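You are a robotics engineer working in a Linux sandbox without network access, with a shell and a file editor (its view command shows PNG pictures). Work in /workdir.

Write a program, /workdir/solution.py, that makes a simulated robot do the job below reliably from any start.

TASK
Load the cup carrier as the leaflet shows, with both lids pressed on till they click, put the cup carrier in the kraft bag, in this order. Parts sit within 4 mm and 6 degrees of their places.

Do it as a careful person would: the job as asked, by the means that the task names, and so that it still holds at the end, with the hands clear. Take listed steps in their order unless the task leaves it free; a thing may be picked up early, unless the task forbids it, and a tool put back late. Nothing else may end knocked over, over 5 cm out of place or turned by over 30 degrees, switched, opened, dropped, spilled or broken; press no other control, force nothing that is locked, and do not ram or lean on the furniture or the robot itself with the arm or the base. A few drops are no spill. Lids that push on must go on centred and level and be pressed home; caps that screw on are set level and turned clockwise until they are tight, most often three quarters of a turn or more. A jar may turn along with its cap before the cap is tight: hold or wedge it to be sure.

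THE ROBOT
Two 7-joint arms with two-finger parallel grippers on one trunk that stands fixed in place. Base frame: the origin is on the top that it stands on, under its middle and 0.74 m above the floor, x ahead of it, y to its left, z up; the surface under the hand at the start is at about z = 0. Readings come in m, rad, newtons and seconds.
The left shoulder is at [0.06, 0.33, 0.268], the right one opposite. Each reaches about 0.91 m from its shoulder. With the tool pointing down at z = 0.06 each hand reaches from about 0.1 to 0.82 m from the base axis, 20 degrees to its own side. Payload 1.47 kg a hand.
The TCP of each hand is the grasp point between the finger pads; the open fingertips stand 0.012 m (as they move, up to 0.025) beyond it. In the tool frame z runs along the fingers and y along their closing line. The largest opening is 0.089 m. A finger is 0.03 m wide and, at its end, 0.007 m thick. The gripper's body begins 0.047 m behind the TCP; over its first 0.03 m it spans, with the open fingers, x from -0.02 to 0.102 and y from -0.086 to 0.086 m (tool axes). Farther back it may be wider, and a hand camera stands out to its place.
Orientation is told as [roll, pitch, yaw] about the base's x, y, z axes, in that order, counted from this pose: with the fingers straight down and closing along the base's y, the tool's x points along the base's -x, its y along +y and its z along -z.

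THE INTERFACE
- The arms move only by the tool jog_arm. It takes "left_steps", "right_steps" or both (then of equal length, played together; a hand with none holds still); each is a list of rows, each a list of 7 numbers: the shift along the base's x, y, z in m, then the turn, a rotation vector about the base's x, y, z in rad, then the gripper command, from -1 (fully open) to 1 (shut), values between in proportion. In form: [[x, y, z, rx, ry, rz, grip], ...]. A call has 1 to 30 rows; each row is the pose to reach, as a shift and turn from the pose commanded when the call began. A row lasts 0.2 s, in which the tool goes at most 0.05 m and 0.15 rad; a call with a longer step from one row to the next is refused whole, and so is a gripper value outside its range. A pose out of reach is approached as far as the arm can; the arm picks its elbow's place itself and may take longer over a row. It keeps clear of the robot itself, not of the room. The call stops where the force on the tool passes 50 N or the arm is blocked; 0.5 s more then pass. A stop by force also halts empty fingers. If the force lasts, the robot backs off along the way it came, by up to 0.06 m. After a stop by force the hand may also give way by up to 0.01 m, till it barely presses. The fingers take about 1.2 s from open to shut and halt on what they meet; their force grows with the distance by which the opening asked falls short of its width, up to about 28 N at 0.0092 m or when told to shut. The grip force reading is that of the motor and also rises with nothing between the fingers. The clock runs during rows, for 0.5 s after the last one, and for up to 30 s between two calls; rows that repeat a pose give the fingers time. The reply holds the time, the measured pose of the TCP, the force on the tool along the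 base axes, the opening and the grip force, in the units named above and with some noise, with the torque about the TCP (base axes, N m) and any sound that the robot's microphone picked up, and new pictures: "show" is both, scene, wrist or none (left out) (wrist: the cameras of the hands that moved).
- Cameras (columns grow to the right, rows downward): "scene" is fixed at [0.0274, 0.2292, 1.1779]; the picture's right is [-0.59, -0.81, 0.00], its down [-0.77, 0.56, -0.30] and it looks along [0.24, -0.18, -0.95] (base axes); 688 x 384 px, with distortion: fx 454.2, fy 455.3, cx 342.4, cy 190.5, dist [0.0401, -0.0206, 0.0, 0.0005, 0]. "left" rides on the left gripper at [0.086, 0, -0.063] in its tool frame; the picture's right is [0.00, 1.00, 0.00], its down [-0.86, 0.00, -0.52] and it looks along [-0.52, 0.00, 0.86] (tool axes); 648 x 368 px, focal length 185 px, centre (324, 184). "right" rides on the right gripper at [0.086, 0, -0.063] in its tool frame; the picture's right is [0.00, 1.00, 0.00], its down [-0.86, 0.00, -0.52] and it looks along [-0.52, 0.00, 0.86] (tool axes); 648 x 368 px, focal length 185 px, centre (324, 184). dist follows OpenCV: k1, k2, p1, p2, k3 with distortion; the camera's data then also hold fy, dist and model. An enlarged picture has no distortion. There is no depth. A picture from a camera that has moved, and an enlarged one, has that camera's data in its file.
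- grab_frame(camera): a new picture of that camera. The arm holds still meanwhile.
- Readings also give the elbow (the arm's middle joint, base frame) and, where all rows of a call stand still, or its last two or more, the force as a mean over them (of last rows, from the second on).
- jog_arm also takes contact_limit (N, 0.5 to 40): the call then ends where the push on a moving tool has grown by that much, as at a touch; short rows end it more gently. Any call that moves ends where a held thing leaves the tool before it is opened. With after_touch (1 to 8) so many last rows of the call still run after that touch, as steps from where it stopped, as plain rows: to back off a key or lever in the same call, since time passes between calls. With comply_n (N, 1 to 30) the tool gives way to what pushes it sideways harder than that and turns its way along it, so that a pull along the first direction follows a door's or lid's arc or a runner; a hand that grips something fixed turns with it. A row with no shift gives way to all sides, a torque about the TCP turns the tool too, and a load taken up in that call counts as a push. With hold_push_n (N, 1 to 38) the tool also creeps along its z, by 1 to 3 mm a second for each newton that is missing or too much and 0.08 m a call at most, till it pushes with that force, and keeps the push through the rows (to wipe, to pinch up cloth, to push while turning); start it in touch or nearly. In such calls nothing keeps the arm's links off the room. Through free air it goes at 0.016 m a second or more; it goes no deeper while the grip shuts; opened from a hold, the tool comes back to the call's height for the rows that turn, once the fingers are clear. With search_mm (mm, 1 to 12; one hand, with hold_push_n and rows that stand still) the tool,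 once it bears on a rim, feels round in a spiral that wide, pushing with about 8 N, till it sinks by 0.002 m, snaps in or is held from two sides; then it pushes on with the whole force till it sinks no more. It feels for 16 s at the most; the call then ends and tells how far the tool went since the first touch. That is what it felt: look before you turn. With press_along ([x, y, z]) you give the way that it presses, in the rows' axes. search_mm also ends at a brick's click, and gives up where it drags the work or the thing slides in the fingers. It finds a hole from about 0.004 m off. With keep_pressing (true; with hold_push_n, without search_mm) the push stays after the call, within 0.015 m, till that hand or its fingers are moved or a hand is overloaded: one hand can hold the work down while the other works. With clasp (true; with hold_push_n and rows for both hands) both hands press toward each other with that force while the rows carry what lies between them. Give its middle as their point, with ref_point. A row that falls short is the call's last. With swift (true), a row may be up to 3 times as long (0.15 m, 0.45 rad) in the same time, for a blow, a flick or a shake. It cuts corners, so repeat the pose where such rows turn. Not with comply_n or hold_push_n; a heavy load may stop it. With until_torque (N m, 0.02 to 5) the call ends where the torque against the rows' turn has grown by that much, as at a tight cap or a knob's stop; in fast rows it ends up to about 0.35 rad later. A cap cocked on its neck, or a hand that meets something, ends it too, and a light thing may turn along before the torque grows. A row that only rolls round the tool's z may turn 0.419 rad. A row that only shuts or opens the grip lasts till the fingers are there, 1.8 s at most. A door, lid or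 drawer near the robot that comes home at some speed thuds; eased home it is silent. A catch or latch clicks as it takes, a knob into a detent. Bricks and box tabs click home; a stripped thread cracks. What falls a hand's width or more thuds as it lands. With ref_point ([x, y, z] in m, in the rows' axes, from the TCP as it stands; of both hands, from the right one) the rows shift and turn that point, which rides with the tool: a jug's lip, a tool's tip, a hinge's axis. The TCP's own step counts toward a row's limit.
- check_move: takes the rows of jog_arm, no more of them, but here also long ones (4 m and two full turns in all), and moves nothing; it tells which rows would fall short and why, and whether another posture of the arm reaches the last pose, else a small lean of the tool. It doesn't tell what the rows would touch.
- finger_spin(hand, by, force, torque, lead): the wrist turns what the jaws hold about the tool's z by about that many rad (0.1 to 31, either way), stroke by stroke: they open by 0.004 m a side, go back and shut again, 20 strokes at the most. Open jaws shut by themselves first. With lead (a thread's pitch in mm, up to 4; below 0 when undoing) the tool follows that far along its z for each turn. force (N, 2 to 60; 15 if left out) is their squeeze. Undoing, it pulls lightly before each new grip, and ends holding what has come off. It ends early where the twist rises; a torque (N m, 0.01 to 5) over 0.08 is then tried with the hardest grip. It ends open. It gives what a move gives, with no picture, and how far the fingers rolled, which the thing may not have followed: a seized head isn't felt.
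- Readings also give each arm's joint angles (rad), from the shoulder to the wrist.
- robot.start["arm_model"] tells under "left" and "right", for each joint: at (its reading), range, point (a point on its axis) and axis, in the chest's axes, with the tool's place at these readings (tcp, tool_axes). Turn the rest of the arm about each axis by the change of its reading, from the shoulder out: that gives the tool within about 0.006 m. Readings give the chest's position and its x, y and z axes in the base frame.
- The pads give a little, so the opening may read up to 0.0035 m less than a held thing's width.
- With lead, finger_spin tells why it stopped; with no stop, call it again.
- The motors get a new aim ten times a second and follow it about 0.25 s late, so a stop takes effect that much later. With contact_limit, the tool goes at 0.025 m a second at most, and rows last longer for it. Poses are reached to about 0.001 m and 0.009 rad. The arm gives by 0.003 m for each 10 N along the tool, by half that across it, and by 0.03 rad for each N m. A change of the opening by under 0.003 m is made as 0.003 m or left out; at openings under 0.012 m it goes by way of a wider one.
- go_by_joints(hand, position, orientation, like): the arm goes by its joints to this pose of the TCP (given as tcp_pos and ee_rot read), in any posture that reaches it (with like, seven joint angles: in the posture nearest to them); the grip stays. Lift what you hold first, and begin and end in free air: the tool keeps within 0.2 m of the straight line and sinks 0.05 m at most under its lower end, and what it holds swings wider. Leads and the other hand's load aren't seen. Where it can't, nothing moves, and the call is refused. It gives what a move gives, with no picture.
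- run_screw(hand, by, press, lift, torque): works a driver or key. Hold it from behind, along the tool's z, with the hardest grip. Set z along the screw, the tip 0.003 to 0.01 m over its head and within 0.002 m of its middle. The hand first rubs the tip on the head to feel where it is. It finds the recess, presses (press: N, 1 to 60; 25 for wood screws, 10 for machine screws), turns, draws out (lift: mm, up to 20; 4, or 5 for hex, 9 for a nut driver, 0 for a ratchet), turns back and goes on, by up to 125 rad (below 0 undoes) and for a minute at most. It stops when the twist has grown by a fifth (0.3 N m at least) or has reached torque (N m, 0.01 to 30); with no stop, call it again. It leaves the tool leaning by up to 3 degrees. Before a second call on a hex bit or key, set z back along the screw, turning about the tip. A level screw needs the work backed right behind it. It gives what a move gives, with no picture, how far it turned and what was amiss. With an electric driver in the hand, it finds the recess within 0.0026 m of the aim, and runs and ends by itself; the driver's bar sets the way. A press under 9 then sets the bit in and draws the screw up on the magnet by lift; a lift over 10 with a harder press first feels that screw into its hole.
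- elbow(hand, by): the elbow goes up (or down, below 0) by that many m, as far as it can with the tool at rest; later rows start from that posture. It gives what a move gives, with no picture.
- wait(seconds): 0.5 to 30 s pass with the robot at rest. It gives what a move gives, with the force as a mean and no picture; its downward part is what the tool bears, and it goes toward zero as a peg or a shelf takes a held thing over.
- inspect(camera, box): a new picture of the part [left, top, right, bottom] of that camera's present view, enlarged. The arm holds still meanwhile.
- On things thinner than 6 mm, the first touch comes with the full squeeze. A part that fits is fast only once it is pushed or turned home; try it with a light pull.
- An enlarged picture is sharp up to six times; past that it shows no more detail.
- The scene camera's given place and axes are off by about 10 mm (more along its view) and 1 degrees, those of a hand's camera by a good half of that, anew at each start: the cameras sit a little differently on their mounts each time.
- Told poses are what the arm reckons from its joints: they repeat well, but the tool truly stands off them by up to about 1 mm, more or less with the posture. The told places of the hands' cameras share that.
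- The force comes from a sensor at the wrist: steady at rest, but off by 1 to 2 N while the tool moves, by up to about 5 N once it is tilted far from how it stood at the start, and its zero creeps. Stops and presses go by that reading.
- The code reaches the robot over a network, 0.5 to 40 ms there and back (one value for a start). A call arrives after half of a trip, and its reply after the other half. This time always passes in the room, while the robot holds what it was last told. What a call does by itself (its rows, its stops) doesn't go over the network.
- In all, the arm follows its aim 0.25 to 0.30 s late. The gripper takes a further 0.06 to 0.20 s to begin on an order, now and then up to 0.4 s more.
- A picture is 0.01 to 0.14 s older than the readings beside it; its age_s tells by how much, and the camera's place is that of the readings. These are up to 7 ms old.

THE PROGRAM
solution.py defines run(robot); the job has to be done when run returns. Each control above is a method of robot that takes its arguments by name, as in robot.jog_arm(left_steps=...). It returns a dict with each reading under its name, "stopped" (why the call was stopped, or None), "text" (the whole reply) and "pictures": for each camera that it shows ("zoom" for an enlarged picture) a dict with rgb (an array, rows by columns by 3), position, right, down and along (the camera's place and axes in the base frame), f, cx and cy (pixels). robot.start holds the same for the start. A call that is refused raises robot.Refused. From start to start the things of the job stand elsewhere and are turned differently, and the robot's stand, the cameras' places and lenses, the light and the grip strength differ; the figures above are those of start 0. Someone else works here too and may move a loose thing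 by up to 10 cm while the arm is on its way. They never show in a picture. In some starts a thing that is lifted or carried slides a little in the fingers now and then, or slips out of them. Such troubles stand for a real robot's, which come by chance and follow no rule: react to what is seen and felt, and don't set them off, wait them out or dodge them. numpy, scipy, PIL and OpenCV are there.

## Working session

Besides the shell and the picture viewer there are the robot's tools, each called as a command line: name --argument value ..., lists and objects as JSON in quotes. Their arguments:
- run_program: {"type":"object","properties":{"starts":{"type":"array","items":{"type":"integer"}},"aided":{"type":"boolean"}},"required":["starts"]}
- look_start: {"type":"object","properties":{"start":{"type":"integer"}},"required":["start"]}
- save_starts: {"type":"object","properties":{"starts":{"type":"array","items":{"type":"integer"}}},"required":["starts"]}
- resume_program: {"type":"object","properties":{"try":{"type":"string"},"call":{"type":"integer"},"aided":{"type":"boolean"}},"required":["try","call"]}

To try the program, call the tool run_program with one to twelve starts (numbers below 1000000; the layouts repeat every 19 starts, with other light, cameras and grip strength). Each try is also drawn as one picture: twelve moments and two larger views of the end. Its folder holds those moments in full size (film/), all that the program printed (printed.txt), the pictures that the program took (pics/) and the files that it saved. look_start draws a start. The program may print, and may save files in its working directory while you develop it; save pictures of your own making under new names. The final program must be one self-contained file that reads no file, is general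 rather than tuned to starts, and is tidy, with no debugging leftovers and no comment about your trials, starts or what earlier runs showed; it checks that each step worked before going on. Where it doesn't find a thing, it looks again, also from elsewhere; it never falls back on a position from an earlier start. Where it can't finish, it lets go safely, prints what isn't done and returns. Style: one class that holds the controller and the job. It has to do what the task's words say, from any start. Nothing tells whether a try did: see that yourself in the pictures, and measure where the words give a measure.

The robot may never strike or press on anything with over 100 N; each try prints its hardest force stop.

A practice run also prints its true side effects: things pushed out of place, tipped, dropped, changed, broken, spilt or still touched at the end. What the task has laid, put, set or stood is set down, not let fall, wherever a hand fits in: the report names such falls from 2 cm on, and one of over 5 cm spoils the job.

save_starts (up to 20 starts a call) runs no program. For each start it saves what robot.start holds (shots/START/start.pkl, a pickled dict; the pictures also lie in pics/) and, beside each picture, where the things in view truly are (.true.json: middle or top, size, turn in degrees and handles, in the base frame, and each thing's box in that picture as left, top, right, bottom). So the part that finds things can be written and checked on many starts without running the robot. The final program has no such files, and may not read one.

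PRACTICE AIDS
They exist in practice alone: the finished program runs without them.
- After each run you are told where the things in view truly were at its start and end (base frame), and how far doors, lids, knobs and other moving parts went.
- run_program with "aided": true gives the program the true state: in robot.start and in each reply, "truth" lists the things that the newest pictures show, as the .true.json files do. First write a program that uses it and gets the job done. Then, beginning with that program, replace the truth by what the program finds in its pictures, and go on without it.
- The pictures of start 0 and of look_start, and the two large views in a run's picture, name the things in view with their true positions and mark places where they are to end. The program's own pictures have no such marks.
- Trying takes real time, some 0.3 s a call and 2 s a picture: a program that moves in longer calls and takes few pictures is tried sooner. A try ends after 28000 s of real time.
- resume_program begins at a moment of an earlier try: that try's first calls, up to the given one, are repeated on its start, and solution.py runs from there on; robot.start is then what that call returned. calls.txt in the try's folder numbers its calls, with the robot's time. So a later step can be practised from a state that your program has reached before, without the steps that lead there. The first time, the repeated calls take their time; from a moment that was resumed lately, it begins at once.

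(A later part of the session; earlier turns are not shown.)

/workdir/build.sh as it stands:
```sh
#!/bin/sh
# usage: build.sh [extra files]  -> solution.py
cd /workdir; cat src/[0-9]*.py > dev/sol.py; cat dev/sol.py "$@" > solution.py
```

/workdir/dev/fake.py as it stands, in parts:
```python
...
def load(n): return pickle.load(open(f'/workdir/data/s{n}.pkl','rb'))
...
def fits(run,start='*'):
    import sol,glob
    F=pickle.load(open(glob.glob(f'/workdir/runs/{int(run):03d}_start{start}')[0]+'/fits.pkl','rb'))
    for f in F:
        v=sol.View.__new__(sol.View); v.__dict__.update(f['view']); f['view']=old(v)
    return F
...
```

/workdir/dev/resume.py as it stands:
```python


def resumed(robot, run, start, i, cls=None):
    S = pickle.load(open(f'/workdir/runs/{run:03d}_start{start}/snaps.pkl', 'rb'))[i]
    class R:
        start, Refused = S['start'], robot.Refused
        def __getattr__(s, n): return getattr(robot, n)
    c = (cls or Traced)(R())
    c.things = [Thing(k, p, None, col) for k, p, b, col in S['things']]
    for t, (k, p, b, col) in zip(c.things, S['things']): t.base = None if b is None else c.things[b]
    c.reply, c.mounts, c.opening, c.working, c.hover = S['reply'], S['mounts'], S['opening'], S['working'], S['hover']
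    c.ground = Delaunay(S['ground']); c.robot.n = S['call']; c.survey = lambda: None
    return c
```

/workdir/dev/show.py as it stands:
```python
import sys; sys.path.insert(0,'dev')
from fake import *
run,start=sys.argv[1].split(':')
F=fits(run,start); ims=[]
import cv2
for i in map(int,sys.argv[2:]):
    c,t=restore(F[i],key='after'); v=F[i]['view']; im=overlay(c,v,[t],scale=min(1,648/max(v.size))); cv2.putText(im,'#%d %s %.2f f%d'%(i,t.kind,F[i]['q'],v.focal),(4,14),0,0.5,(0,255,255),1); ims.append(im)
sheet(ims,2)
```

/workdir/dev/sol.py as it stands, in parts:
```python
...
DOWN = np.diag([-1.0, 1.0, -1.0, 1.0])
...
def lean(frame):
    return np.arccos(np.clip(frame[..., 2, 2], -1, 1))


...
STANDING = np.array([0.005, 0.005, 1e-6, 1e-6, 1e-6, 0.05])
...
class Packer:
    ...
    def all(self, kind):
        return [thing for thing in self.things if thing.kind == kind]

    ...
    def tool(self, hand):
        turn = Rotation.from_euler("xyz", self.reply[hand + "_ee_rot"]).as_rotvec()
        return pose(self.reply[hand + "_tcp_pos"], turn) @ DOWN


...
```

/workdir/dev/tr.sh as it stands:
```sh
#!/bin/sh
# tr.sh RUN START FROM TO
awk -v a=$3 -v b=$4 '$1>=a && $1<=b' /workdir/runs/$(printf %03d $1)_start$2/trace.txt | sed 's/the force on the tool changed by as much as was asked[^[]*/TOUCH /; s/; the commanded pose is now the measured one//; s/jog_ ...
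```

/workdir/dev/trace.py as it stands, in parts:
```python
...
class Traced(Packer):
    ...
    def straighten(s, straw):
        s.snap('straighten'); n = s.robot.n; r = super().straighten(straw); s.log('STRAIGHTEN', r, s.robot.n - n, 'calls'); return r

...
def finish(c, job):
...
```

run_program --starts '[146,147,148,149,150,151,152,153,154,155,156,157]' --aided true

```text
start 146: the program ran to its end; ended at 684 s after 435 calls; force stops 0; side effects: none; picture: runs/061_start146/film.png
truly, at the start (base frame, m): cup carrier middle [0.264, 0.013, 0.089], turned -171.0 degrees; black tea cup middle [0.386, 0.186, 0.058], turned -62.0 degrees; syrup vial middle [0.12, 0.574, 0.035], turned 135.0 degrees; green tea cup middle [0.26, 0.252, 0.058], turned -32.0 degrees; syrup vial middle [0.381, 0.425, 0.035], turned 130.0 degrees; paper-wrapped straw middle [0.287, 0.444, 0.08], turned -69.0 degrees; paper-wrapped straw middle [0.241, 0.426, 0.08], turned -69.0 degrees; napkin bundle middle [0.17, 0.399, 0.05], turned -159.0 degrees; sip lid middle [0.061, 0.158, 0.01], turned 154.0 degrees; sip lid middle [0.233, 0.561, 0.01], turned -73.0 degrees; kraft bag middle [0.258, -0.21, 0.075]
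truly, at the end (base frame, m): cup carrier middle [0.267, -0.211, 0.089], turned -89.0 degrees; black tea cup middle [0.249, -0.159, 0.07], turned -32.0 degrees; syrup vial middle [0.304, -0.261, 0.047], turned -29.0 degrees; green tea cup middle [0.25, -0.264, 0.07], turned -15.0 degrees; syrup vial middle [0.304, -0.162, 0.047], turned -139.0 degrees; paper-wrapped straw middle [0.303, -0.131, 0.087], turned 60.0 degrees; paper-wrapped straw middle [0.303, -0.292, 0.087], turned 90.0 degrees; napkin bundle middle [0.303, -0.213, 0.057], turned 91.0 degrees; sip lid middle [0.25, -0.264, 0.132], turned -100.0 degrees; sip lid middle [0.249, -0.159, 0.132], turned -163.0 degrees; kraft bag middle [0.259, -0.214, 0.071]
truly, parts that move: light switch rocker turns from -7 (shut) to 7 (open) degrees: 7 at the start, 7 to 7 on the way, 7 at the end
shifted carrier 146

start 147: the program ran to its end; ended at 569 s after 396 calls; force stops 0; side effects: none; picture: runs/061_start147/film.png
truly, at the start (base frame, m): cup carrier middle [0.147, -0.124, 0.089], turned -70.0 degrees; black tea cup middle [0.356, -0.148, 0.058], turned -57.0 degrees; syrup vial middle [0.409, 0.314, 0.035], turned 92.0 degrees; green tea cup middle [0.4, 0.098, 0.058], turned -91.0 degrees; syrup vial middle [0.158, 0.175, 0.035], turned 84.0 degrees; paper-wrapped straw middle [0.346, 0.248, 0.08], turned -88.0 degrees; paper-wrapped straw middle [0.296, 0.246, 0.08], turned -88.0 degrees; napkin bundle middle [0.221, 0.244, 0.05], turned -178.0 degrees; sip lid middle [0.24, 0.091, 0.01], turned -64.0 degrees; sip lid middle [0.242, 0.346, 0.01], turned -102.0 degrees; kraft bag middle [0.259, -0.41, 0.075]; leaflet middle [0.563, -0.078, 0.133], turned -92.0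 degrees
truly, at the end (base frame, m): cup carrier middle [0.269, -0.41, 0.089], turned -90.0 degrees; black tea cup middle [0.25, -0.358, 0.07], turned -86.0 degrees; syrup vial middle [0.306, -0.458, 0.047], turned 33.0 degrees; green tea cup middle [0.252, -0.46, 0.07], turned -61.0 degrees; syrup vial middle [0.305, -0.36, 0.047], turned -156.0 degrees; paper-wrapped straw middle [0.305, -0.329, 0.087], turned 60.0 degrees; paper-wrapped straw middle [0.305, -0.49, 0.087], turned -152.0 degrees; napkin bundle middle [0.307, -0.41, 0.057], turned -90.0 degrees; sip lid middle [0.252, -0.46, 0.132], turned -154.0 degrees; sip lid middle [0.25, -0.358, 0.132], turned -132.0 degrees; kraft bag middle [0.26, -0.407, 0.075]

start 148: the program ran to its end; ended at 550 s after 388 calls; force stops 0; side effects: none; picture: runs/061_start148/film.png
truly, at the start (base frame, m): cup carrier middle [0.263, 0.04, 0.089], turned 14.0 degrees; black tea cup middle [0.247, 0.243, 0.058], turned -111.0 degrees; syrup vial middle [0.198, 0.162, 0.035], turned -136.0 degrees; green tea cup middle [0.21, 0.573, 0.058], turned -101.0 degrees; syrup vial middle [0.283, 0.525, 0.035], turned 47.0 degrees; paper-wrapped straw middle [0.423, 0.398, 0.08], turned -84.0 degrees; paper-wrapped straw middle [0.373, 0.393, 0.08], turned -84.0 degrees; napkin bundle middle [0.298, 0.385, 0.05], turned -174.0 degrees; sip lid middle [0.409, 0.181, 0.01], turned -40.0 degrees; sip lid middle [0.131, 0.434, 0.01], turned 46.0 degrees; kraft bag middle [0.259, -0.21, 0.075]
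truly, at the end (base frame, m): cup carrier middle [0.269, -0.21, 0.089], turned -90.0 degrees; black tea cup middle [0.253, -0.158, 0.07], turned 115.0 degrees; syrup vial middle [0.306, -0.16, 0.047], turned 13.0 degrees; green tea cup middle [0.251, -0.262, 0.07], turned 168.0 degrees; syrup vial middle [0.306, -0.259, 0.047], turned -74.0 degrees; paper-wrapped straw middle [0.307, -0.13, 0.087], turned 29.0 degrees; paper-wrapped straw middle [0.304, -0.29, 0.087], turned 90.0 degrees; napkin bundle middle [0.305, -0.211, 0.057], turned 90.0 degrees; sip lid middle [0.253, -0.158, 0.132], turned -175.0 degrees; sip lid middle [0.251, -0.262, 0.132], turned -104.0 degrees; kraft bag middle [0.256, -0.208, 0.071]
truly, parts that move: light switch rocker turns from -7 (shut) to 7 (open) degrees: 7 at the start, 7 to 7 on the way, 7 at the end

start 149: the program ran to its end; ended at 582 s after 420 calls; force stops 0; side effects: none; picture: runs/061_start149/film.png
truly, at the start (base frame, m): cup carrier middle [0.228, 0.124, 0.089], turned -20.0 degrees; black tea cup middle [0.317, 0.302, 0.058], turned -23.0 degrees; syrup vial middle [0.17, 0.686, 0.035], turned 77.0 degrees; green tea cup middle [0.346, 0.521, 0.058], turned 14.0 degrees; syrup vial middle [0.339, 0.388, 0.035], turned -17.0 degrees; paper-wrapped straw middle [0.269, 0.51, 0.08], turned -89.0 degrees; paper-wrapped straw middle [0.219, 0.509, 0.08], turned -89.0 degrees; napkin bundle middle [0.144, 0.508, 0.05], turned -179.0 degrees; sip lid middle [0.213, 0.359, 0.01], turned -163.0 degrees; sip lid middle [-0.008, 0.576, 0.01], turned -157.0 degrees; kraft bag middle [0.259, -0.11, 0.075]
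truly, at the end (base frame, m): cup carrier middle [0.267, -0.11, 0.089], turned -90.0 degrees; black tea cup middle [0.25, -0.057, 0.07], turned 112.0 degrees; syrup vial middle [0.304, -0.159, 0.047], turned -102.0 degrees; green tea cup middle [0.25, -0.161, 0.07], turned -121.0 degrees; syrup vial middle [0.304, -0.061, 0.047], turned -167.0 degrees; paper-wrapped straw middle [0.303, -0.03, 0.087], turned 30.0 degrees; paper-wrapped straw middle [0.304, -0.19, 0.087], turned -135.0 degrees; napkin bundle middle [0.303, -0.111, 0.057], turned 90.0 degrees; sip lid middle [0.25, -0.161, 0.132], turned 93.0 degrees; sip lid middle [0.25, -0.057, 0.132], turned -8.0 degrees; kraft bag middle [0.255, -0.114, 0.071]
truly, parts that move: light switch rocker turns from -7 (shut) to 7 (open) degrees: 7 at the start, 7 to 7 on the way, 7 at the end
find again carrier 129

start 150: the program ran to its end; ended at 667 s after 427 calls; force stops 0; side effects: none; picture: runs/061_start150/film.png
truly, at the start (base frame, m): cup carrier middle [0.094, -0.202, 0.089], turned 3.0 degrees; black tea cup middle [0.269, -0.034, 0.058], turned -148.0 degrees; syrup vial middle [0.402, 0.242, 0.035], turned 128.0 degrees; green tea cup middle [0.203, 0.234, 0.058], turned 52.0 degrees; syrup vial middle [0.057, 0.137, 0.035], turned 116.0 degrees; paper-wrapped straw middle [0.375, 0.077, 0.08], turned -111.0 degrees; paper-wrapped straw middle [0.328, 0.094, 0.08], turned -111.0 degrees; napkin bundle middle [0.258, 0.121, 0.05], turned 159.0 degrees; sip lid middle [0.115, -0.001, 0.01], turned 41.0 degrees; sip lid middle [0.321, -0.267, 0.01], turned 32.0 degrees; kraft bag middle [0.259, -0.51, 0.075]; leaflet middle [0.54, 0.014, 0.133], turned -92.0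 degrees
truly, at the end (base frame, m): cup carrier middle [0.269, -0.511, 0.089], turned -90.0 degrees; black tea cup middle [0.252, -0.459, 0.07], turned -88.0 degrees; syrup vial middle [0.306, -0.559, 0.047], turned 0.0 degrees; green tea cup middle [0.252, -0.564, 0.07], turned -7.0 degrees; syrup vial middle [0.306, -0.462, 0.047], turned -91.0 degrees; paper-wrapped straw middle [0.306, -0.431, 0.087], turned -150.0 degrees; paper-wrapped straw middle [0.306, -0.591, 0.087], turned -150.0 degrees; napkin bundle middle [0.308, -0.51, 0.057], turned -90.0 degrees; sip lid middle [0.252, -0.459, 0.132], turned -94.0 degrees; sip lid middle [0.252, -0.564, 0.132], turned -43.0 degrees; kraft bag middle [0.256, -0.512, 0.071]
not in carrier 194
shifted carrier 208

start 151: the program ran to its end; ended at 562 s after 393 calls; force stops 0; side effects: none; picture: runs/061_start151/film.png
truly, at the start (base frame, m): cup carrier middle [0.248, -0.187, 0.089], turned -77.0 degrees; black tea cup middle [0.333, 0.263, 0.058], turned -107.0 degrees; syrup vial middle [0.211, 0.322, 0.035], turned 61.0 degrees; green tea cup middle [0.406, -0.103, 0.058], turned -57.0 degrees; syrup vial middle [0.169, 0.045, 0.035], turned 152.0 degrees; paper-wrapped straw middle [0.345, 0.132, 0.08], turned -90.0 degrees; paper-wrapped straw middle [0.295, 0.132, 0.08], turned -90.0 degrees; napkin bundle middle [0.22, 0.131, 0.05], turned -180.0 degrees; sip lid middle [0.351, 0.022, 0.01], turned 127.0 degrees; sip lid middle [0.071, 0.156, 0.01], turned -178.0 degrees; kraft bag middle [0.259, -0.51, 0.075]; leaflet middle [0.577, 0.027, 0.133], turned -94.0 degrees
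truly, at the end (base frame, m): cup carrier middle [0.268, -0.511, 0.089], turned -90.0 degrees; black tea cup middle [0.251, -0.46, 0.07], turned -137.0 degrees; syrup vial middle [0.305, -0.462, 0.047], turned 136.0 degrees; green tea cup middle [0.251, -0.563, 0.07], turned -100.0 degrees; syrup vial middle [0.306, -0.56, 0.047], turned -177.0 degrees; paper-wrapped straw middle [0.305, -0.431, 0.087], turned -120.0 degrees; paper-wrapped straw middle [0.305, -0.591, 0.087], turned -131.0 degrees; napkin bundle middle [0.305, -0.511, 0.057], turned -90.0 degrees; sip lid middle [0.251, -0.563, 0.132], turned -8.0 degrees; sip lid middle [0.251, -0.46, 0.132], turned -148.0 degrees; kraft bag middle [0.258, -0.509, 0.075]

start 152: the program ran to its end; ended at 618 s after 424 calls; force stops 0; side effects: none; picture: runs/061_start152/film.png
truly, at the start (base frame, m): cup carrier middle [0.266, -0.155, 0.089], turned -20.0 degrees; black tea cup middle [0.265, 0.016, 0.058], turned -67.0 degrees; syrup vial middle [0.437, 0.349, 0.035], turned 159.0 degrees; green tea cup middle [0.176, 0.115, 0.058], turned 2.0 degrees; syrup vial middle [0.171, 0.26, 0.035], turned -115.0 degrees; paper-wrapped straw middle [0.409, 0.272, 0.08], turned -74.0 degrees; paper-wrapped straw middle [0.361, 0.258, 0.08], turned -74.0 degrees; napkin bundle middle [0.289, 0.238, 0.05], turned -164.0 degrees; sip lid middle [0.406, 0.027, 0.01], turned -129.0 degrees; sip lid middle [0.007, 0.131, 0.01], turned -161.0 degrees; kraft bag middle [0.259, -0.41, 0.075]
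truly, at the end (base frame, m): cup carrier middle [0.269, -0.409, 0.089], turned -90.0 degrees; black tea cup middle [0.251, -0.356, 0.07], turned -7.0 degrees; syrup vial middle [0.306, -0.459, 0.047], turned 54.0 degrees; green tea cup middle [0.251, -0.461, 0.07], turned -71.0 degrees; syrup vial middle [0.306, -0.361, 0.047], turned -14.0 degrees; paper-wrapped straw middle [0.306, -0.329, 0.087], turned 61.0 degrees; paper-wrapped straw middle [0.305, -0.488, 0.087], turned 45.0 degrees; napkin bundle middle [0.307, -0.409, 0.057], turned -89.0 degrees; sip lid middle [0.251, -0.461, 0.132], turned 171.0 degrees; sip lid middle [0.251, -0.356, 0.132], turned 93.0 degrees; kraft bag middle [0.26, -0.412, 0.071]
find again cup 205

start 153: the program ran to its end; ended at 699 s after 473 calls; force stops 0; side effects: none; picture: runs/061_start153/film.png
truly, at the start (base frame, m): cup carrier middle [0.315, -0.249, 0.089], turned -103.0 degrees; black tea cup middle [0.352, -0.047, 0.058], turned 69.0 degrees; syrup vial middle [0.094, 0.166, 0.035], turned -49.0 degrees; green tea cup middle [0.244, 0.286, 0.058], turned -59.0 degrees; syrup vial middle [0.365, 0.191, 0.035], turned -105.0 degrees; paper-wrapped straw middle [0.423, 0.115, 0.08], turned -84.0 degrees; paper-wrapped straw middle [0.373, 0.109, 0.08], turned -84.0 degrees; napkin bundle middle [0.298, 0.101, 0.05], turned -174.0 degrees; sip lid middle [0.075, -0.171, 0.01], turned 110.0 degrees; sip lid middle [0.24, -0.079, 0.01], turned 123.0 degrees; kraft bag middle [0.259, -0.51, 0.075]
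truly, at the end (base frame, m): cup carrier middle [0.243, -0.504, 0.089], turned -100.0 degrees; black tea cup middle [0.234, -0.449, 0.07], turned 12.0 degrees; syrup vial middle [0.271, -0.558, 0.047], turned -41.0 degrees; green tea cup middle [0.216, -0.552, 0.07], turned 165.0 degrees; syrup vial middle [0.287, -0.462, 0.047], turned -115.0 degrees; paper-wrapped straw middle [0.268, -0.585, 0.087], turned -28.0 degrees; paper-wrapped straw middle [0.293, -0.431, 0.087], turned -104.0 degrees; napkin bundle middle [0.281, -0.51, 0.057], turned 79.0 degrees; sip lid middle [0.234, -0.449, 0.132], turned -22.0 degrees; sip lid middle [0.216, -0.552, 0.132], turned 51.0 degrees; kraft bag middle [0.27, -0.498, 0.075]
A straw was not seen to stand upright in its hole.

start 154: the program ran to its end; ended at 888 s after 571 calls; force stops 0; side effects: none; picture: runs/061_start154/film.png
truly, at the start (base frame, m): cup carrier middle [0.355, 0.156, 0.089], turned 92.0 degrees; black tea cup middle [0.358, 0.468, 0.058], turned -86.0 degrees; syrup vial middle [0.148, 0.658, 0.035], turned 158.0 degrees; green tea cup middle [0.271, 0.47, 0.058], turned -2.0 degrees; syrup vial middle [0.083, 0.692, 0.035], turned 158.0 degrees; paper-wrapped straw middle [0.19, 0.447, 0.08], turned -117.0 degrees; paper-wrapped straw middle [0.145, 0.47, 0.08], turned -117.0 degrees; napkin bundle middle [0.078, 0.503, 0.05], turned 153.0 degrees; sip lid middle [0.236, 0.059, 0.01], turned -90.0 degrees; sip lid middle [0.146, 0.244, 0.01], turned 157.0 degrees; kraft bag middle [0.259, -0.11, 0.075]
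truly, at the end (base frame, m): cup carrier middle [0.267, -0.112, 0.089], turned -90.0 degrees; black tea cup middle [0.249, -0.059, 0.07], turned 49.0 degrees; syrup vial middle [0.304, -0.16, 0.047], turned -7.0 degrees; green tea cup middle [0.25, -0.164, 0.07], turned -170.0 degrees; syrup vial middle [0.304, -0.062, 0.047], turned 74.0 degrees; paper-wrapped straw middle [0.304, -0.031, 0.087], turned -57.0 degrees; paper-wrapped straw middle [0.303, -0.192, 0.087], turned -104.0 degrees; napkin bundle middle [0.304, -0.111, 0.057], turned 90.0 degrees; sip lid middle [0.249, -0.059, 0.132], turned 105.0 degrees; sip lid middle [0.25, -0.164, 0.132], turned -68.0 degrees; kraft bag middle [0.257, -0.11, 0.075]
truly, parts that move: light switch rocker turns from -7 (shut) to 7 (open) degrees: 7 at the start, 7 to 7 on the way, 7 at the end
find again cup 211
find again cup 244
shifted carrier 345
shifted carrier 472

start 155: the program ran to its end; ended at 668 s after 446 calls; force stops 0; side effects: none; picture: runs/061_start155/film.png
truly, at the start (base frame, m): cup carrier middle [0.237, 0.211, 0.089], turned 16.0 degrees; black tea cup middle [0.408, 0.359, 0.058], turned -55.0 degrees; syrup vial middle [0.078, 0.554, 0.035], turned 159.0 degrees; green tea cup middle [0.302, 0.668, 0.058], turned -52.0 degrees; syrup vial middle [0.129, 0.588, 0.035], turned 80.0 degrees; paper-wrapped straw middle [0.357, 0.529, 0.08], turned -59.0 degrees; paper-wrapped straw middle [0.314, 0.503, 0.08], turned -59.0 degrees; napkin bundle middle [0.25, 0.464, 0.05], turned -149.0 degrees; sip lid middle [0.177, 0.356, 0.01], turned -164.0 degrees; sip lid middle [0.078, 0.682, 0.01], turned 15.0 degrees; kraft bag middle [0.259, -0.11, 0.075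]
truly, at the end (base frame, m): cup carrier middle [0.268, -0.11, 0.089], turned -91.0 degrees; black tea cup middle [0.253, -0.059, 0.07], turned 125.0 degrees; syrup vial middle [0.305, -0.16, 0.047], turned -7.0 degrees; green tea cup middle [0.251, -0.162, 0.07], turned -114.0 degrees; syrup vial middle [0.306, -0.062, 0.047], turned 139.0 degrees; paper-wrapped straw middle [0.307, -0.031, 0.087], turned 29.0 degrees; paper-wrapped straw middle [0.303, -0.19, 0.087], turned -91.0 degrees; napkin bundle middle [0.306, -0.11, 0.057], turned 89.0 degrees; sip lid middle [0.253, -0.059, 0.132], turned 91.0 degrees; sip lid middle [0.251, -0.162, 0.132], turned -61.0 degrees; kraft bag middle [0.256, -0.109, 0.071]
truly, parts that move: light switch rocker turns from -7 (shut) to 7 (open) degrees: 7 at the start, 7 to 7 on the way, 7 at the end
shifted carrier 168
shifted carrier 391

start 156: the program ran to its end; ended at 579 s after 386 calls; force stops 0; side effects: none; picture: runs/061_start156/film.png
truly, at the start (base frame, m): cup carrier middle [0.37, -0.136, 0.089], turned 51.0 degrees; black tea cup middle [0.064, -0.073, 0.058], turned -42.0 degrees; syrup vial middle [0.12, 0.086, 0.035], turned 19.0 degrees; green tea cup middle [0.211, -0.102, 0.058], turned -24.0 degrees; syrup vial middle [0.24, 0.066, 0.035], turned -78.0 degrees; paper-wrapped straw middle [0.043, 0.172, 0.08], turned -60.0 degrees; paper-wrapped straw middle [0.0, 0.147, 0.08], turned -60.0 degrees; napkin bundle middle [-0.064, 0.109, 0.05], turned -150.0 degrees; sip lid middle [0.292, -0.006, 0.01], turned -129.0 degrees; sip lid middle [0.158, 0.19, 0.01], turned -42.0 degrees; kraft bag middle [0.473, -0.319, 0.075]
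truly, at the end (base frame, m): cup carrier middle [0.48, -0.312, 0.089], turned -45.0 degrees; black tea cup middle [0.432, -0.288, 0.07], turned 168.0 degrees; syrup vial middle [0.471, -0.25, 0.047], turned -131.0 degrees; green tea cup middle [0.506, -0.362, 0.07], turned -174.0 degrees; syrup vial middle [0.541, -0.321, 0.047], turned -33.0 degrees; paper-wrapped straw middle [0.45, -0.229, 0.087], turned 75.0 degrees; paper-wrapped straw middle [0.563, -0.342, 0.087], turned -75.0 degrees; napkin bundle middle [0.507, -0.286, 0.057], turned 135.0 degrees; sip lid middle [0.432, -0.288, 0.132], turned 35.0 degrees; sip lid middle [0.506, -0.362, 0.132], turned 64.0 degrees; kraft bag middle [0.471, -0.323, 0.071]
shifted carrier 174

start 157: the program ran to its end; ended at 595 s after 422 calls; force stops 0; side effects: none; picture: runs/061_start157/film.png
truly, at the start (base frame, m): cup carrier middle [0.347, -0.093, 0.089], turned -12.0 degrees; black tea cup middle [0.41, 0.303, 0.058], turned -78.0 degrees; syrup vial middle [0.353, 0.426, 0.035], turned 5.0 degrees; green tea cup middle [0.205, 0.323, 0.058], turned -161.0 degrees; syrup vial middle [0.111, 0.11, 0.035], turned -77.0 degrees; paper-wrapped straw middle [0.315, 0.193, 0.08], turned -94.0 degrees; paper-wrapped straw middle [0.265, 0.196, 0.08], turned -94.0 degrees; napkin bundle middle [0.19, 0.202, 0.05], turned 176.0 degrees; sip lid middle [0.2, 0.069, 0.01], turned 85.0 degrees; sip lid middle [0.335, 0.081, 0.01], turned -120.0 degrees; kraft bag middle [0.259, -0.41, 0.075]
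truly, at the end (base frame, m): cup carrier middle [0.262, -0.408, 0.089], turned -93.0 degrees; black tea cup middle [0.246, -0.356, 0.07], turned 99.0 degrees; syrup vial middle [0.3, -0.361, 0.047], turned 61.0 degrees; green tea cup middle [0.243, -0.459, 0.07], turned 107.0 degrees; syrup vial middle [0.297, -0.46, 0.047], turned -125.0 degrees; paper-wrapped straw middle [0.302, -0.329, 0.087], turned 76.0 degrees; paper-wrapped straw middle [0.296, -0.49, 0.087], turned 43.0 degrees; napkin bundle middle [0.3, -0.411, 0.057], turned -92.0 degrees; sip lid middle [0.243, -0.459, 0.132], turned 98.0 degrees; sip lid middle [0.246, -0.356, 0.132], turned 73.0 degrees; kraft bag middle [0.261, -0.405, 0.075]
```

```bash
cd /workdir && dev/tr.sh 61 153 375 480; echo; dev/tr.sh 61 157 360 430; echo; dev/tr.sh 61 150 172 196
```

```text
 377   533 PUT carrier bag width 0.0059
 384   557    fit#147 HELD carrier q 0.60 d [0.9 0.2 3.3] [ 0.  -1.5 -0. ] err [ 0.6 -0.3 -0.3] tilt 1.7/2
 386   569    stop row 27 (right hand): TOUCH [] [ 251.9 -510.7  188.5] [-0.4, 0.4, -5.4] 0.0059
 391   574    fit#149 zoom carrier q 0.45 n 111 d [-4.6  0.8 -1.6] [0. 0. 0.] err [ 2.7 -0.8 -1.1] tilt 0.0/0
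 391   574   done [7.7 0.8 1. ] lean 0.0
 391   574   snap#12 straighten
 396   581    fit#150 multi straw q 0.89 err [ 1.6 -0.6  1.1] tilt 5.6/6
 402   592 STRAIGHTEN False 11 calls
 402   592   snap#13 straighten
 407   598    fit#151 multi straw q 0.83 err [ 1.5 -0.4  0.1] tilt 3.0/4
 413   609 STRAIGHTEN False 11 calls
 413   609   snap#14 straighten
 418   615    fit#152 multi straw q 0.84 err [ 1.7 -0.8  1.2] tilt 3.8/5
 424   626 STRAIGHTEN False 11 calls
 424   626   snap#15 straighten
 429   632    fit#153 multi straw q 0.85 err [ 2.7 -0.3  1.3] tilt 4.0/5
 435   642 STRAIGHTEN False 11 calls
 435   642   snap#16 straighten
 440   648    fit#154 multi straw q 0.86 err [ 1.5 -0.1  1.3] tilt 3.6/5
 446   659 STRAIGHTEN False 11 calls
 446   659   snap#17 straighten
 451   664    fit#155 multi straw q 0.40 err [35.4 -9.5  0.9] tilt 5.6/5
 451   664 STRAIGHTEN False 5 calls
 451   664   snap#18 straighten
 456   673    fit#156 multi straw q 0.18 err [32.9 -4.9  1. ] tilt 0.3/5
 456   673 STRAIGHTEN False 5 calls
 456   673   snap#19 straighten
 461   681    fit#157 multi straw q 0.31 err [33.6 -0.2  0.9] tilt 5.5/5
 461   681 STRAIGHTEN False 5 calls
 461   681   snap#20 straighten
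 466   688    fit#158 multi straw q 0.32 err [30.3 -2.9  0.9] tilt 5.1/5
 466   688 STRAIGHTEN False 5 calls
 466   688   snap#21 straighten
 471   694    fit#159 multi straw q 0.38 err [34.3 -1.9  0.9] tilt 5.9/5
 471   694 STRAIGHTEN False 5 calls

 363   481 PUT carrier bag width 0.0060
 370   505    fit#126 HELD carrier q 0.64 d [-1.4 -0.3  0.3] [0.  0.2 0. ] err [-0.1  0.6 -0.6] tilt 0.1/0
 372   518    stop row 30 (right hand): TOUCH [] [ 253.5 -408.8  175.8] [0.2, 0.0, -6.0] 0.006
 377   523    fit#128 zoom carrier q 0.68 n 114 d [ 1.1  0.5 -2.6] [-0.   0.   0.4] err [ 0.1  1.  -2.1] tilt 0.0/0
 377   523   done [13.6  0.5  1. ] lean 0.0
 377   523   snap#12 straighten
 382   530    fit#129 multi straw q 0.84 err [-0.2  1.2  1. ] tilt 5.2/5
 388   541 STRAIGHTEN False 11 calls
 388   541   snap#13 straighten
 393   546    fit#130 multi straw q 0.82 err [-1.3  1.2  1.4] tilt 1.1/0
 393   546 STRAIGHTEN True 5 calls
 393   546   snap#14 straighten
 398   554    fit#131 multi straw q 0.84 err [1.  0.8 0.9] tilt 4.7/5
 404   565 STRAIGHTEN False 11 calls
 404   565   snap#15 straighten
 409   573    fit#132 multi straw q 0.82 err [1.  1.  0.9] tilt 3.0/4
 415   583 STRAIGHTEN False 11 calls
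 415   583   snap#16 straighten
 420   590    fit#133 multi straw q 0.83 err [0.6 1.  1.2] tilt 0.2/0
 420   590 STRAIGHTEN True 5 calls

 172   242    fit#50 zoom napkin q 0.89 n 22 d [ 1.2  0.7 -0.5] [-0.2 -0.2  0.1] err [-0.9 -0.5 -0.5] tilt 0.3/0
 172   242   done [ 1.4 36.4 11.5] lean 0.3
 172   242   snap#3 advance cup
 172   242 TAKE carrier right lean 9 margins 0.22 1.00 [  92.7 -203.1   -0. ] -> None
 181   274    fit#53 zoom carrier q 0.78 n 266 d [ 0.   0.4 -0.2] [ 0. -0. -0.] err [-0.1 -0.2 -0.7] tilt 0.0/0
 185   277    fit#56 zoom carrier q 0.79 n 250 d [ 0.   0.2 -0.2] [-0.   0.  -0.1] err [-0.1  0.1 -0.7] tilt 0.0/0
 189   292 PUT carrier None width 0.0060
 194   307    fit#57 HELD carrier q 0.70 d [-1.  -0.1 -1.7] [-0.  13.   0.1] err [-1.5 -1.  -0.4] tilt 13.1/13
 194   307   NOT IN [ 175.6 -186.5  199.4] lean 13.1
 194   307   MISSING []
 195   308   snap#4 advance cup
 195   308 PUT carrier None width 0.0060
```

```bash
cd /workdir && python3 dev/show.py 61:153 150 151 152 153 154 155; cat > /tmp/t36.py <<'E'
import pickle,sys,numpy as np
r,s=sys.argv[1].split(':')
F=pickle.load(open(f'runs/{int(r):03d}_start{s}/fits.pkl','rb'))
for i in map(int,sys.argv[2:]):
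    f=F[i]; T=f['truth']
    print(i,[(np.round(np.array(t['centre'])*1e3).astype(int).tolist(),t.get('tilt'),t.get('yaw')) for t in T if 'wrapped' in t['name'] or t['name'] in('cup carrier','kraft bag')], f['view']['tool'][:3,:3].round(2).tolist())
E
python3 /tmp/t36.py 61:153 149 150 151 152 153 154 155;  python3 /tmp/t36.py 61:157 128 129 130 131 132 133
```

```text
149 [([261, -509, 89], 0, -91.0), ([299, -585, 87], 5, -19.0), ([301, -435, 87], 6, -111.0), ([261, -511, 75], None, None)] [[0.96, 0.0, -0.27], [0.0, -1.0, 0.0], [-0.27, -0.0, -0.96]]
150 [([261, -509, 89], 0, -91.0), ([299, -585, 87], 5, -19.0), ([301, -435, 87], 6, -111.0), ([261, -511, 75], None, None)] [[0.99, 0.01, -0.15], [0.01, -1.0, 0.0], [-0.15, -0.0, -0.99]]
151 [([251, -512, 89], 0, -93.0), ([285, -590, 87], 5, -21.0), ([296, -432, 88], 4, -107.0), ([263, -508, 75], None, None)] [[0.99, 0.0, -0.15], [0.0, -1.0, 0.0], [-0.15, -0.0, -0.99]]
152 [([242, -509, 89], 0, -97.0), ([272, -589, 87], 5, -24.0), ([293, -432, 87], 5, -105.0), ([268, -502, 75], None, None)] [[0.99, 0.01, -0.15], [0.0, -1.0, -0.0], [-0.15, 0.0, -0.99]]
153 [([238, -507, 89], 0, -98.0), ([266, -587, 87], 5, -26.0), ([291, -431, 87], 5, -104.0), ([270, -499, 75], None, None)] [[0.99, 0.01, -0.15], [0.01, -1.0, -0.0], [-0.15, 0.0, -0.99]]
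154 [([241, -504, 89], 0, -99.0), ([268, -585, 87], 5, -27.0), ([296, -431, 87], 5, -104.0), ([270, -499, 75], None, None)] [[0.99, 0.01, -0.15], [0.01, -1.0, -0.0], [-0.15, -0.0, -0.99]]
155 [([243, -504, 89], 0, -100.0), ([268, -585, 87], 5, -28.0), ([293, -431, 87], 0, -104.0), ([270, -498, 75], None, None)] [[0.99, 0.01, -0.15], [0.01, -1.0, -0.0], [-0.15, 0.0, -0.99]]
128 [([269, -409, 89], 0, -90.0), ([311, -331, 87], 5, 75.0), ([308, -494, 87], 5, 45.0), ([258, -410, 75], None, None)] [[0.96, -0.01, -0.29], [-0.01, -1.0, 0.0], [-0.29, 0.0, -0.96]]
129 [([269, -409, 89], 0, -90.0), ([311, -331, 87], 5, 75.0), ([308, -494, 87], 5, 45.0), ([258, -410, 75], None, None)] [[1.0, 0.0, 0.0], [0.0, -1.0, 0.0], [0.0, -0.0, -1.0]]
130 [([268, -408, 89], 0, -90.0), ([310, -330, 87], 5, 75.0), ([306, -488, 87], 0, 45.0), ([258, -410, 75], None, None)] [[1.0, -0.01, 0.0], [-0.01, -1.0, 0.0], [0.0, -0.0, -1.0]]
131 [([268, -408, 89], 0, -90.0), ([310, -330, 87], 5, 75.0), ([306, -488, 87], 0, 45.0), ([258, -410, 75], None, None)] [[0.99, -0.01, -0.15], [-0.01, -1.0, 0.0], [-0.15, -0.0, -0.99]]
132 [([260, -411, 89], 0, -92.0), ([303, -330, 87], 4, 76.0), ([294, -493, 87], 0, 43.0), ([261, -405, 75], None, None)] [[0.99, -0.01, -0.15], [-0.01, -1.0, -0.0], [-0.15, 0.0, -0.99]]
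133 [([262, -408, 89], 0, -93.0), ([302, -329, 87], 0, 76.0), ([296, -490, 87], 0, 43.0), ([261, -405, 75], None, None)] [[0.99, -0.0, -0.15], [-0.0, -1.0, -0.0], [-0.15, 0.0, -0.99]]
```

View /tmp/o.png

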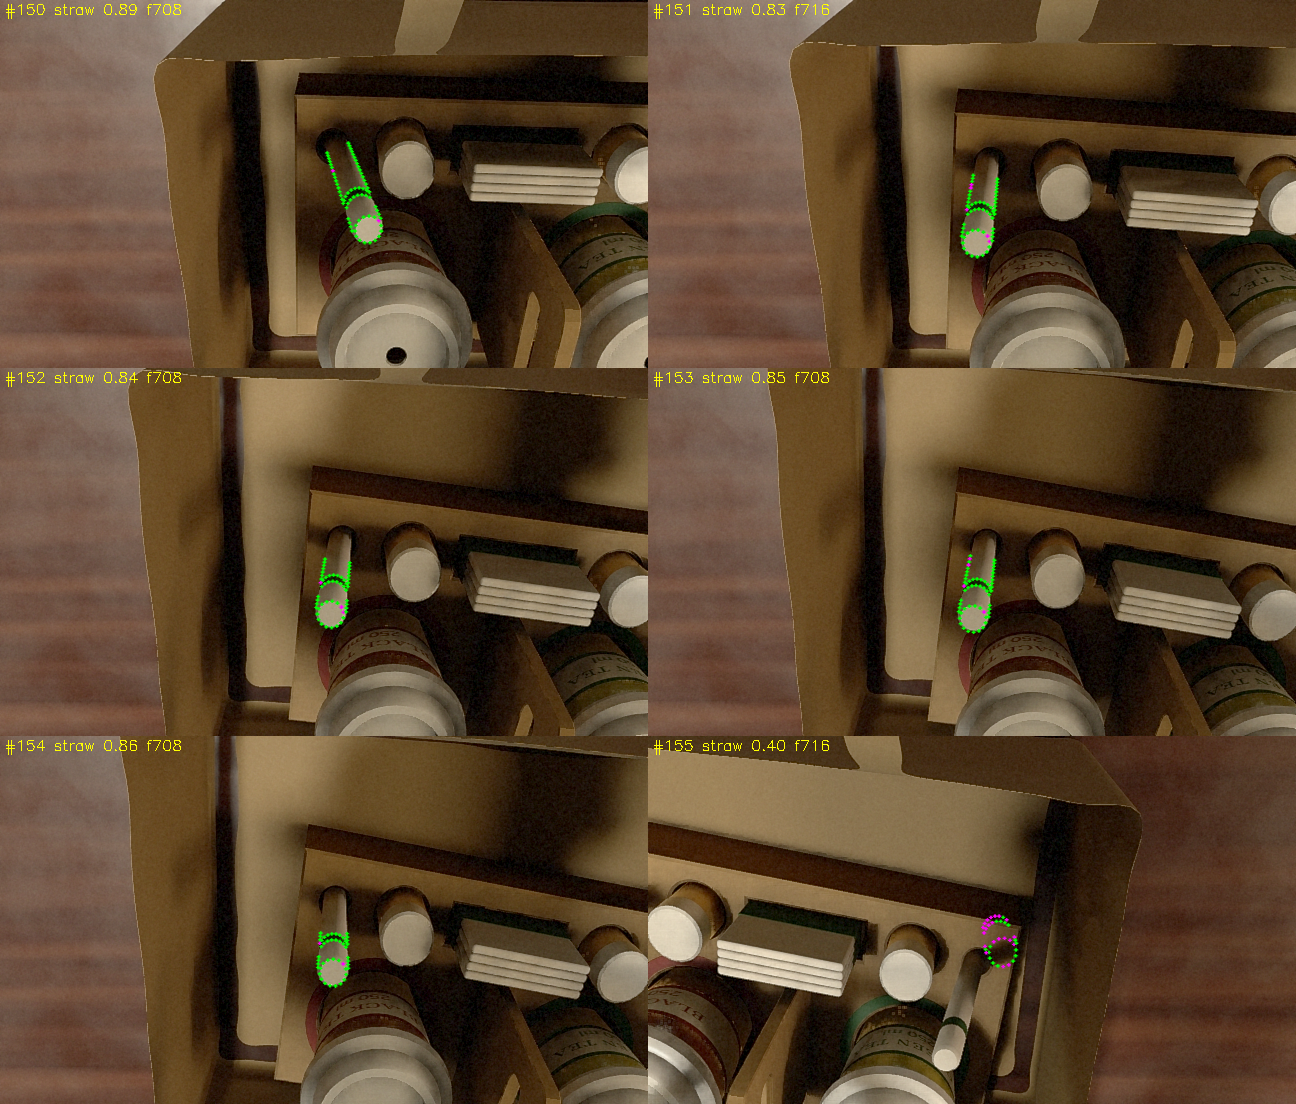

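```bash
cd /workdir && cat > /tmp/x8.py <<'E'


class Watch(Traced):
    def show(s, tag):
        T = s.robot.grab_frame(camera=s.working)['truth']
        print(tag, [((np.array(t['centre']) * 1e3).round().astype(int).tolist(), t.get('tilt')) for t in T if 'paper' in t['name'] or t['name'] in ('cup carrier', 'kraft bag')], round(np.degrees(lean(s.tool(s.working) @ DOWN))), s.reply[s.working + '_contact_force'], s.tool(s.working)[:3, 3] * 1e3)
    def call(s, control, **kw):
        super().call(control, **kw)
        if control == 'jog_arm': s.show('%.3f' % s.reply[s.working + '_grip_width'])
    def straighten_straws(s):
        for _ in range(2): s.straighten(s.all('straw')[0])
        return True
    def park(s, hand): return True


def run(robot):
    run_, start, i = map(int, open('/tmp/which').read().split())
    c = resumed(robot, run_, start, i, Watch); finish(c, c.work)
E
echo 61 153 12 > /tmp/which; ./build.sh dev/trace.py dev/resume.py /tmp/x8.py
```

```text
(no output)
```

resume_program --try "061_start153" --call 391 --aided true

```text
start 153: the program ran to its end; ended at 601 s after 24 calls; force stops 0; side effects: none; picture: runs/062_start153/film.png
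truly, at the start (base frame, m): cup carrier middle [0.315, -0.249, 0.089], turned -103.0 degrees; black tea cup middle [0.352, -0.047, 0.058], turned 69.0 degrees; syrup vial middle [0.094, 0.166, 0.035], turned -49.0 degrees; green tea cup middle [0.244, 0.286, 0.058], turned -59.0 degrees; syrup vial middle [0.365, 0.191, 0.035], turned -105.0 degrees; paper-wrapped straw middle [0.423, 0.115, 0.08], turned -84.0 degrees; paper-wrapped straw middle [0.373, 0.109, 0.08], turned -84.0 degrees; napkin bundle middle [0.298, 0.101, 0.05], turned -174.0 degrees; sip lid middle [0.075, -0.171, 0.01], turned 110.0 degrees; sip lid middle [0.24, -0.079, 0.01], turned 123.0 degrees; kraft bag middle [0.259, -0.51, 0.075]
truly, at the end (base frame, m): cup carrier middle [0.259, -0.51, 0.089], turned -92.0 degrees; black tea cup middle [0.242, -0.457, 0.07], turned 20.0 degrees; syrup vial middle [0.294, -0.559, 0.047], turned -33.0 degrees; green tea cup middle [0.24, -0.561, 0.07], turned 173.0 degrees; syrup vial middle [0.297, -0.462, 0.047], turned -107.0 degrees; paper-wrapped straw middle [0.296, -0.586, 0.087], turned -20.0 degrees; paper-wrapped straw middle [0.298, -0.429, 0.087], turned -111.0 degrees; napkin bundle middle [0.297, -0.51, 0.057], turned 88.0 degrees; sip lid middle [0.242, -0.456, 0.132], turned -13.0 degrees; sip lid middle [0.24, -0.561, 0.132], turned 59.0 degrees; kraft bag middle [0.261, -0.511, 0.075]; leaflet middle [0.557, -0.169, 0.133], turned -82.0 degrees
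0.044 [([261, -509, 89], 0), ([299, -585, 87], 5), ([301, -435, 87], 6), ([261, -511, 75], None)] 16 [-0.4, -0.1, 0.0] [ 251.3 -510.1  465.1]
0.044 [([261, -509, 89], 0), ([299, -585, 87], 5), ([301, -435, 87], 6), ([261, -511, 75], None)] 12 [-0.5, -0.3, 0.3] [ 304.6 -442.6  209. ]
0.044 [([261, -509, 89], 0), ([299, -585, 87], 5), ([302, -435, 87], 6), ([260, -512, 75], None)] 11 [0.1, -0.3, 0.4] [ 304.3 -443.4  169.6]
0.010 [([260, -509, 89], 0), ([297, -586, 87], 5), ([302, -435, 87], 6), ([260, -512, 75], None)] 11 [-0.1, -0.2, 0.3] [ 304.2 -443.4  169.5]
0.010 [([259, -509, 89], 0), ([296, -586, 87], 5), ([298, -429, 87], 1), ([260, -511, 76], None)] 9 [-0.3, -0.2, 0.3] [ 299.5 -429.8  170.1]
0.044 [([259, -510, 89], 0), ([295, -586, 87], 5), ([297, -429, 87], 0), ([261, -511, 75], None)] 9 [-0.3, -0.3, -0.1] [ 299.6 -429.8  170.1]
0.044 [([259, -510, 89], 0), ([295, -586, 87], 5), ([298, -429, 87], 0), ([261, -511, 75], None)] 9 [-0.2, -0.2, 0.0] [ 299.3 -429.9  346.4]
0.044 [([259, -510, 89], 0), ([296, -586, 87], 5), ([298, -429, 87], 0), ([261, -511, 75], None)] 9 [-0.2, -0.3, -0.1] [ 299.5 -430.   346.1]
```

```bash
cd /workdir && cat >> /tmp/x8.py <<'E'


FITS = [f for f in pickle.load(open('/workdir/runs/061_start153/fits.pkl', 'rb'))[150:]]
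def locate(s, thing, views, reach, leeway=STANDING):
    thing.frame = FITS.pop(0)['after']; return 0.9
Watch.locate = locate
E
./build.sh dev/trace.py dev/resume.py /tmp/x8.py; sed -n 391,408p runs/061_start153/calls.txt | tr '\n' ';'
```

```text
391 573.9 s inspect;392 578.5 s jog_arm;393 580.3 s go_by_joints;394 581.3 s wait;395 581.3 s grab_frame;396 581.3 s inspect;397 583.5 s jog_arm;398 585.6 s jog_arm;399 587.4 s jog_arm;400 589.0 s jog_arm;401 590.5 s jog_arm;402 592.3 s jog_arm;403 596.6 s jog_arm;404 597.4 s go_by_joints;405 598.4 s wait;406 598.4 s grab_frame;407 598.5 s inspect;408 600.6 s jog_arm;
```

resume_program --try "061_start153" --call 391 --aided true

```text
start 153: the program ran to its end; ended at 611 s after 36 calls; force stops 0; side effects: none; picture: runs/063_start153/film.png
truly, at the start (base frame, m): cup carrier middle [0.315, -0.249, 0.089], turned -103.0 degrees; black tea cup middle [0.352, -0.047, 0.058], turned 69.0 degrees; syrup vial middle [0.094, 0.166, 0.035], turned -49.0 degrees; green tea cup middle [0.244, 0.286, 0.058], turned -59.0 degrees; syrup vial middle [0.365, 0.191, 0.035], turned -105.0 degrees; paper-wrapped straw middle [0.423, 0.115, 0.08], turned -84.0 degrees; paper-wrapped straw middle [0.373, 0.109, 0.08], turned -84.0 degrees; napkin bundle middle [0.298, 0.101, 0.05], turned -174.0 degrees; sip lid middle [0.075, -0.171, 0.01], turned 110.0 degrees; sip lid middle [0.24, -0.079, 0.01], turned 123.0 degrees; kraft bag middle [0.259, -0.51, 0.075]
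truly, at the end (base frame, m): cup carrier middle [0.26, -0.508, 0.089], turned -94.0 degrees; black tea cup middle [0.245, -0.455, 0.07], turned 18.0 degrees; syrup vial middle [0.294, -0.559, 0.047], turned -35.0 degrees; green tea cup middle [0.239, -0.559, 0.07], turned 172.0 degrees; syrup vial middle [0.3, -0.462, 0.047], turned -108.0 degrees; paper-wrapped straw middle [0.294, -0.586, 0.087], turned -21.0 degrees; paper-wrapped straw middle [0.298, -0.433, 0.087], turned -108.0 degrees; napkin bundle middle [0.298, -0.51, 0.057], turned 86.0 degrees; sip lid middle [0.245, -0.455, 0.132], turned -15.0 degrees; sip lid middle [0.239, -0.559, 0.132], turned 57.0 degrees; kraft bag middle [0.261, -0.511, 0.075]; leaflet middle [0.557, -0.169, 0.133], turned -82.0 degrees
0.044 [([261, -509, 89], 0), ([299, -585, 87], 5), ([301, -435, 87], 6), ([261, -511, 75], None)] 16 [-0.4, 0.0, 0.0] [ 251.5 -510.2  465.2]
0.044 [([261, -509, 89], 0), ([299, -585, 87], 5), ([301, -435, 87], 6), ([261, -511, 75], None)] 12 [-0.4, 0.1, 0.5] [ 304.6 -442.8  209.6]
0.044 [([261, -509, 89], 0), ([299, -585, 87], 5), ([302, -435, 87], 6), ([260, -512, 75], None)] 11 [-0.4, -0.3, 0.1] [ 303.7 -443.4  168.9]
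0.010 [([259, -509, 89], 0), ([295, -586, 87], 5), ([302, -436, 87], 6), ([259, -512, 75], None)] 11 [-0.7, -0.2, 0.2] [ 303.7 -443.7  168.7]
0.010 [([258, -509, 89], 0), ([293, -586, 87], 5), ([299, -431, 88], 1), ([261, -511, 75], None)] 8 [-0.5, -0.4, 0.0] [ 299.7 -430.1  169.8]
0.044 [([259, -509, 89], 0), ([293, -586, 87], 5), ([302, -428, 87], 4), ([261, -511, 75], None)] 8 [-0.4, -0.3, -0.2] [ 299.7 -430.1  169.8]
0.044 [([259, -509, 89], 0), ([293, -586, 87], 5), ([302, -428, 87], 4), ([261, -511, 75], None)] 8 [-0.3, -0.1, 0.2] [ 299.  -429.7  347.1]
0.044 [([259, -509, 89], 0), ([293, -586, 87], 5), ([302, -428, 87], 4), ([261, -511, 75], None)] 8 [-0.4, -0.1, 0.2] [ 299.  -429.7  346.8]
0.044 [([259, -509, 89], 0), ([293, -586, 87], 5), ([302, -428, 87], 4), ([261, -511, 75], None)] 11 [-0.4, 0.0, 0.1] [ 300.6 -429.4  208.9]
0.044 [([259, -509, 89], 0), ([293, -586, 87], 5), ([302, -428, 87], 4), ([261, -511, 75], None)] 11 [-0.3, -0.1, 0.6] [ 300.5 -430.1  169.9]
0.010 [([258, -509, 89], 0), ([293, -587, 87], 5), ([302, -432, 87], 3), ([261, -511, 75], None)] 11 [-0.2, -0.2, 0.4] [ 300.5 -430.1  169.9]
0.010 [([260, -508, 89], 0), ([294, -586, 87], 5), ([304, -430, 88], 0), ([261, -511, 75], None)] 9 [-0.4, -0.4, 0.2] [ 299.2 -430.   169.6]
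0.044 [([260, -508, 89], 0), ([294, -586, 87], 5), ([298, -433, 87], 4), ([261, -511, 75], None)] 9 [-0.1, -0.2, 0.3] [ 299.3 -430.   169.6]
0.044 [([260, -508, 89], 0), ([294, -586, 87], 5), ([298, -433, 87], 4), ([261, -511, 75], None)] 8 [-0.2, 0.0, 0.2] [ 298.9 -429.8  346.8]
```

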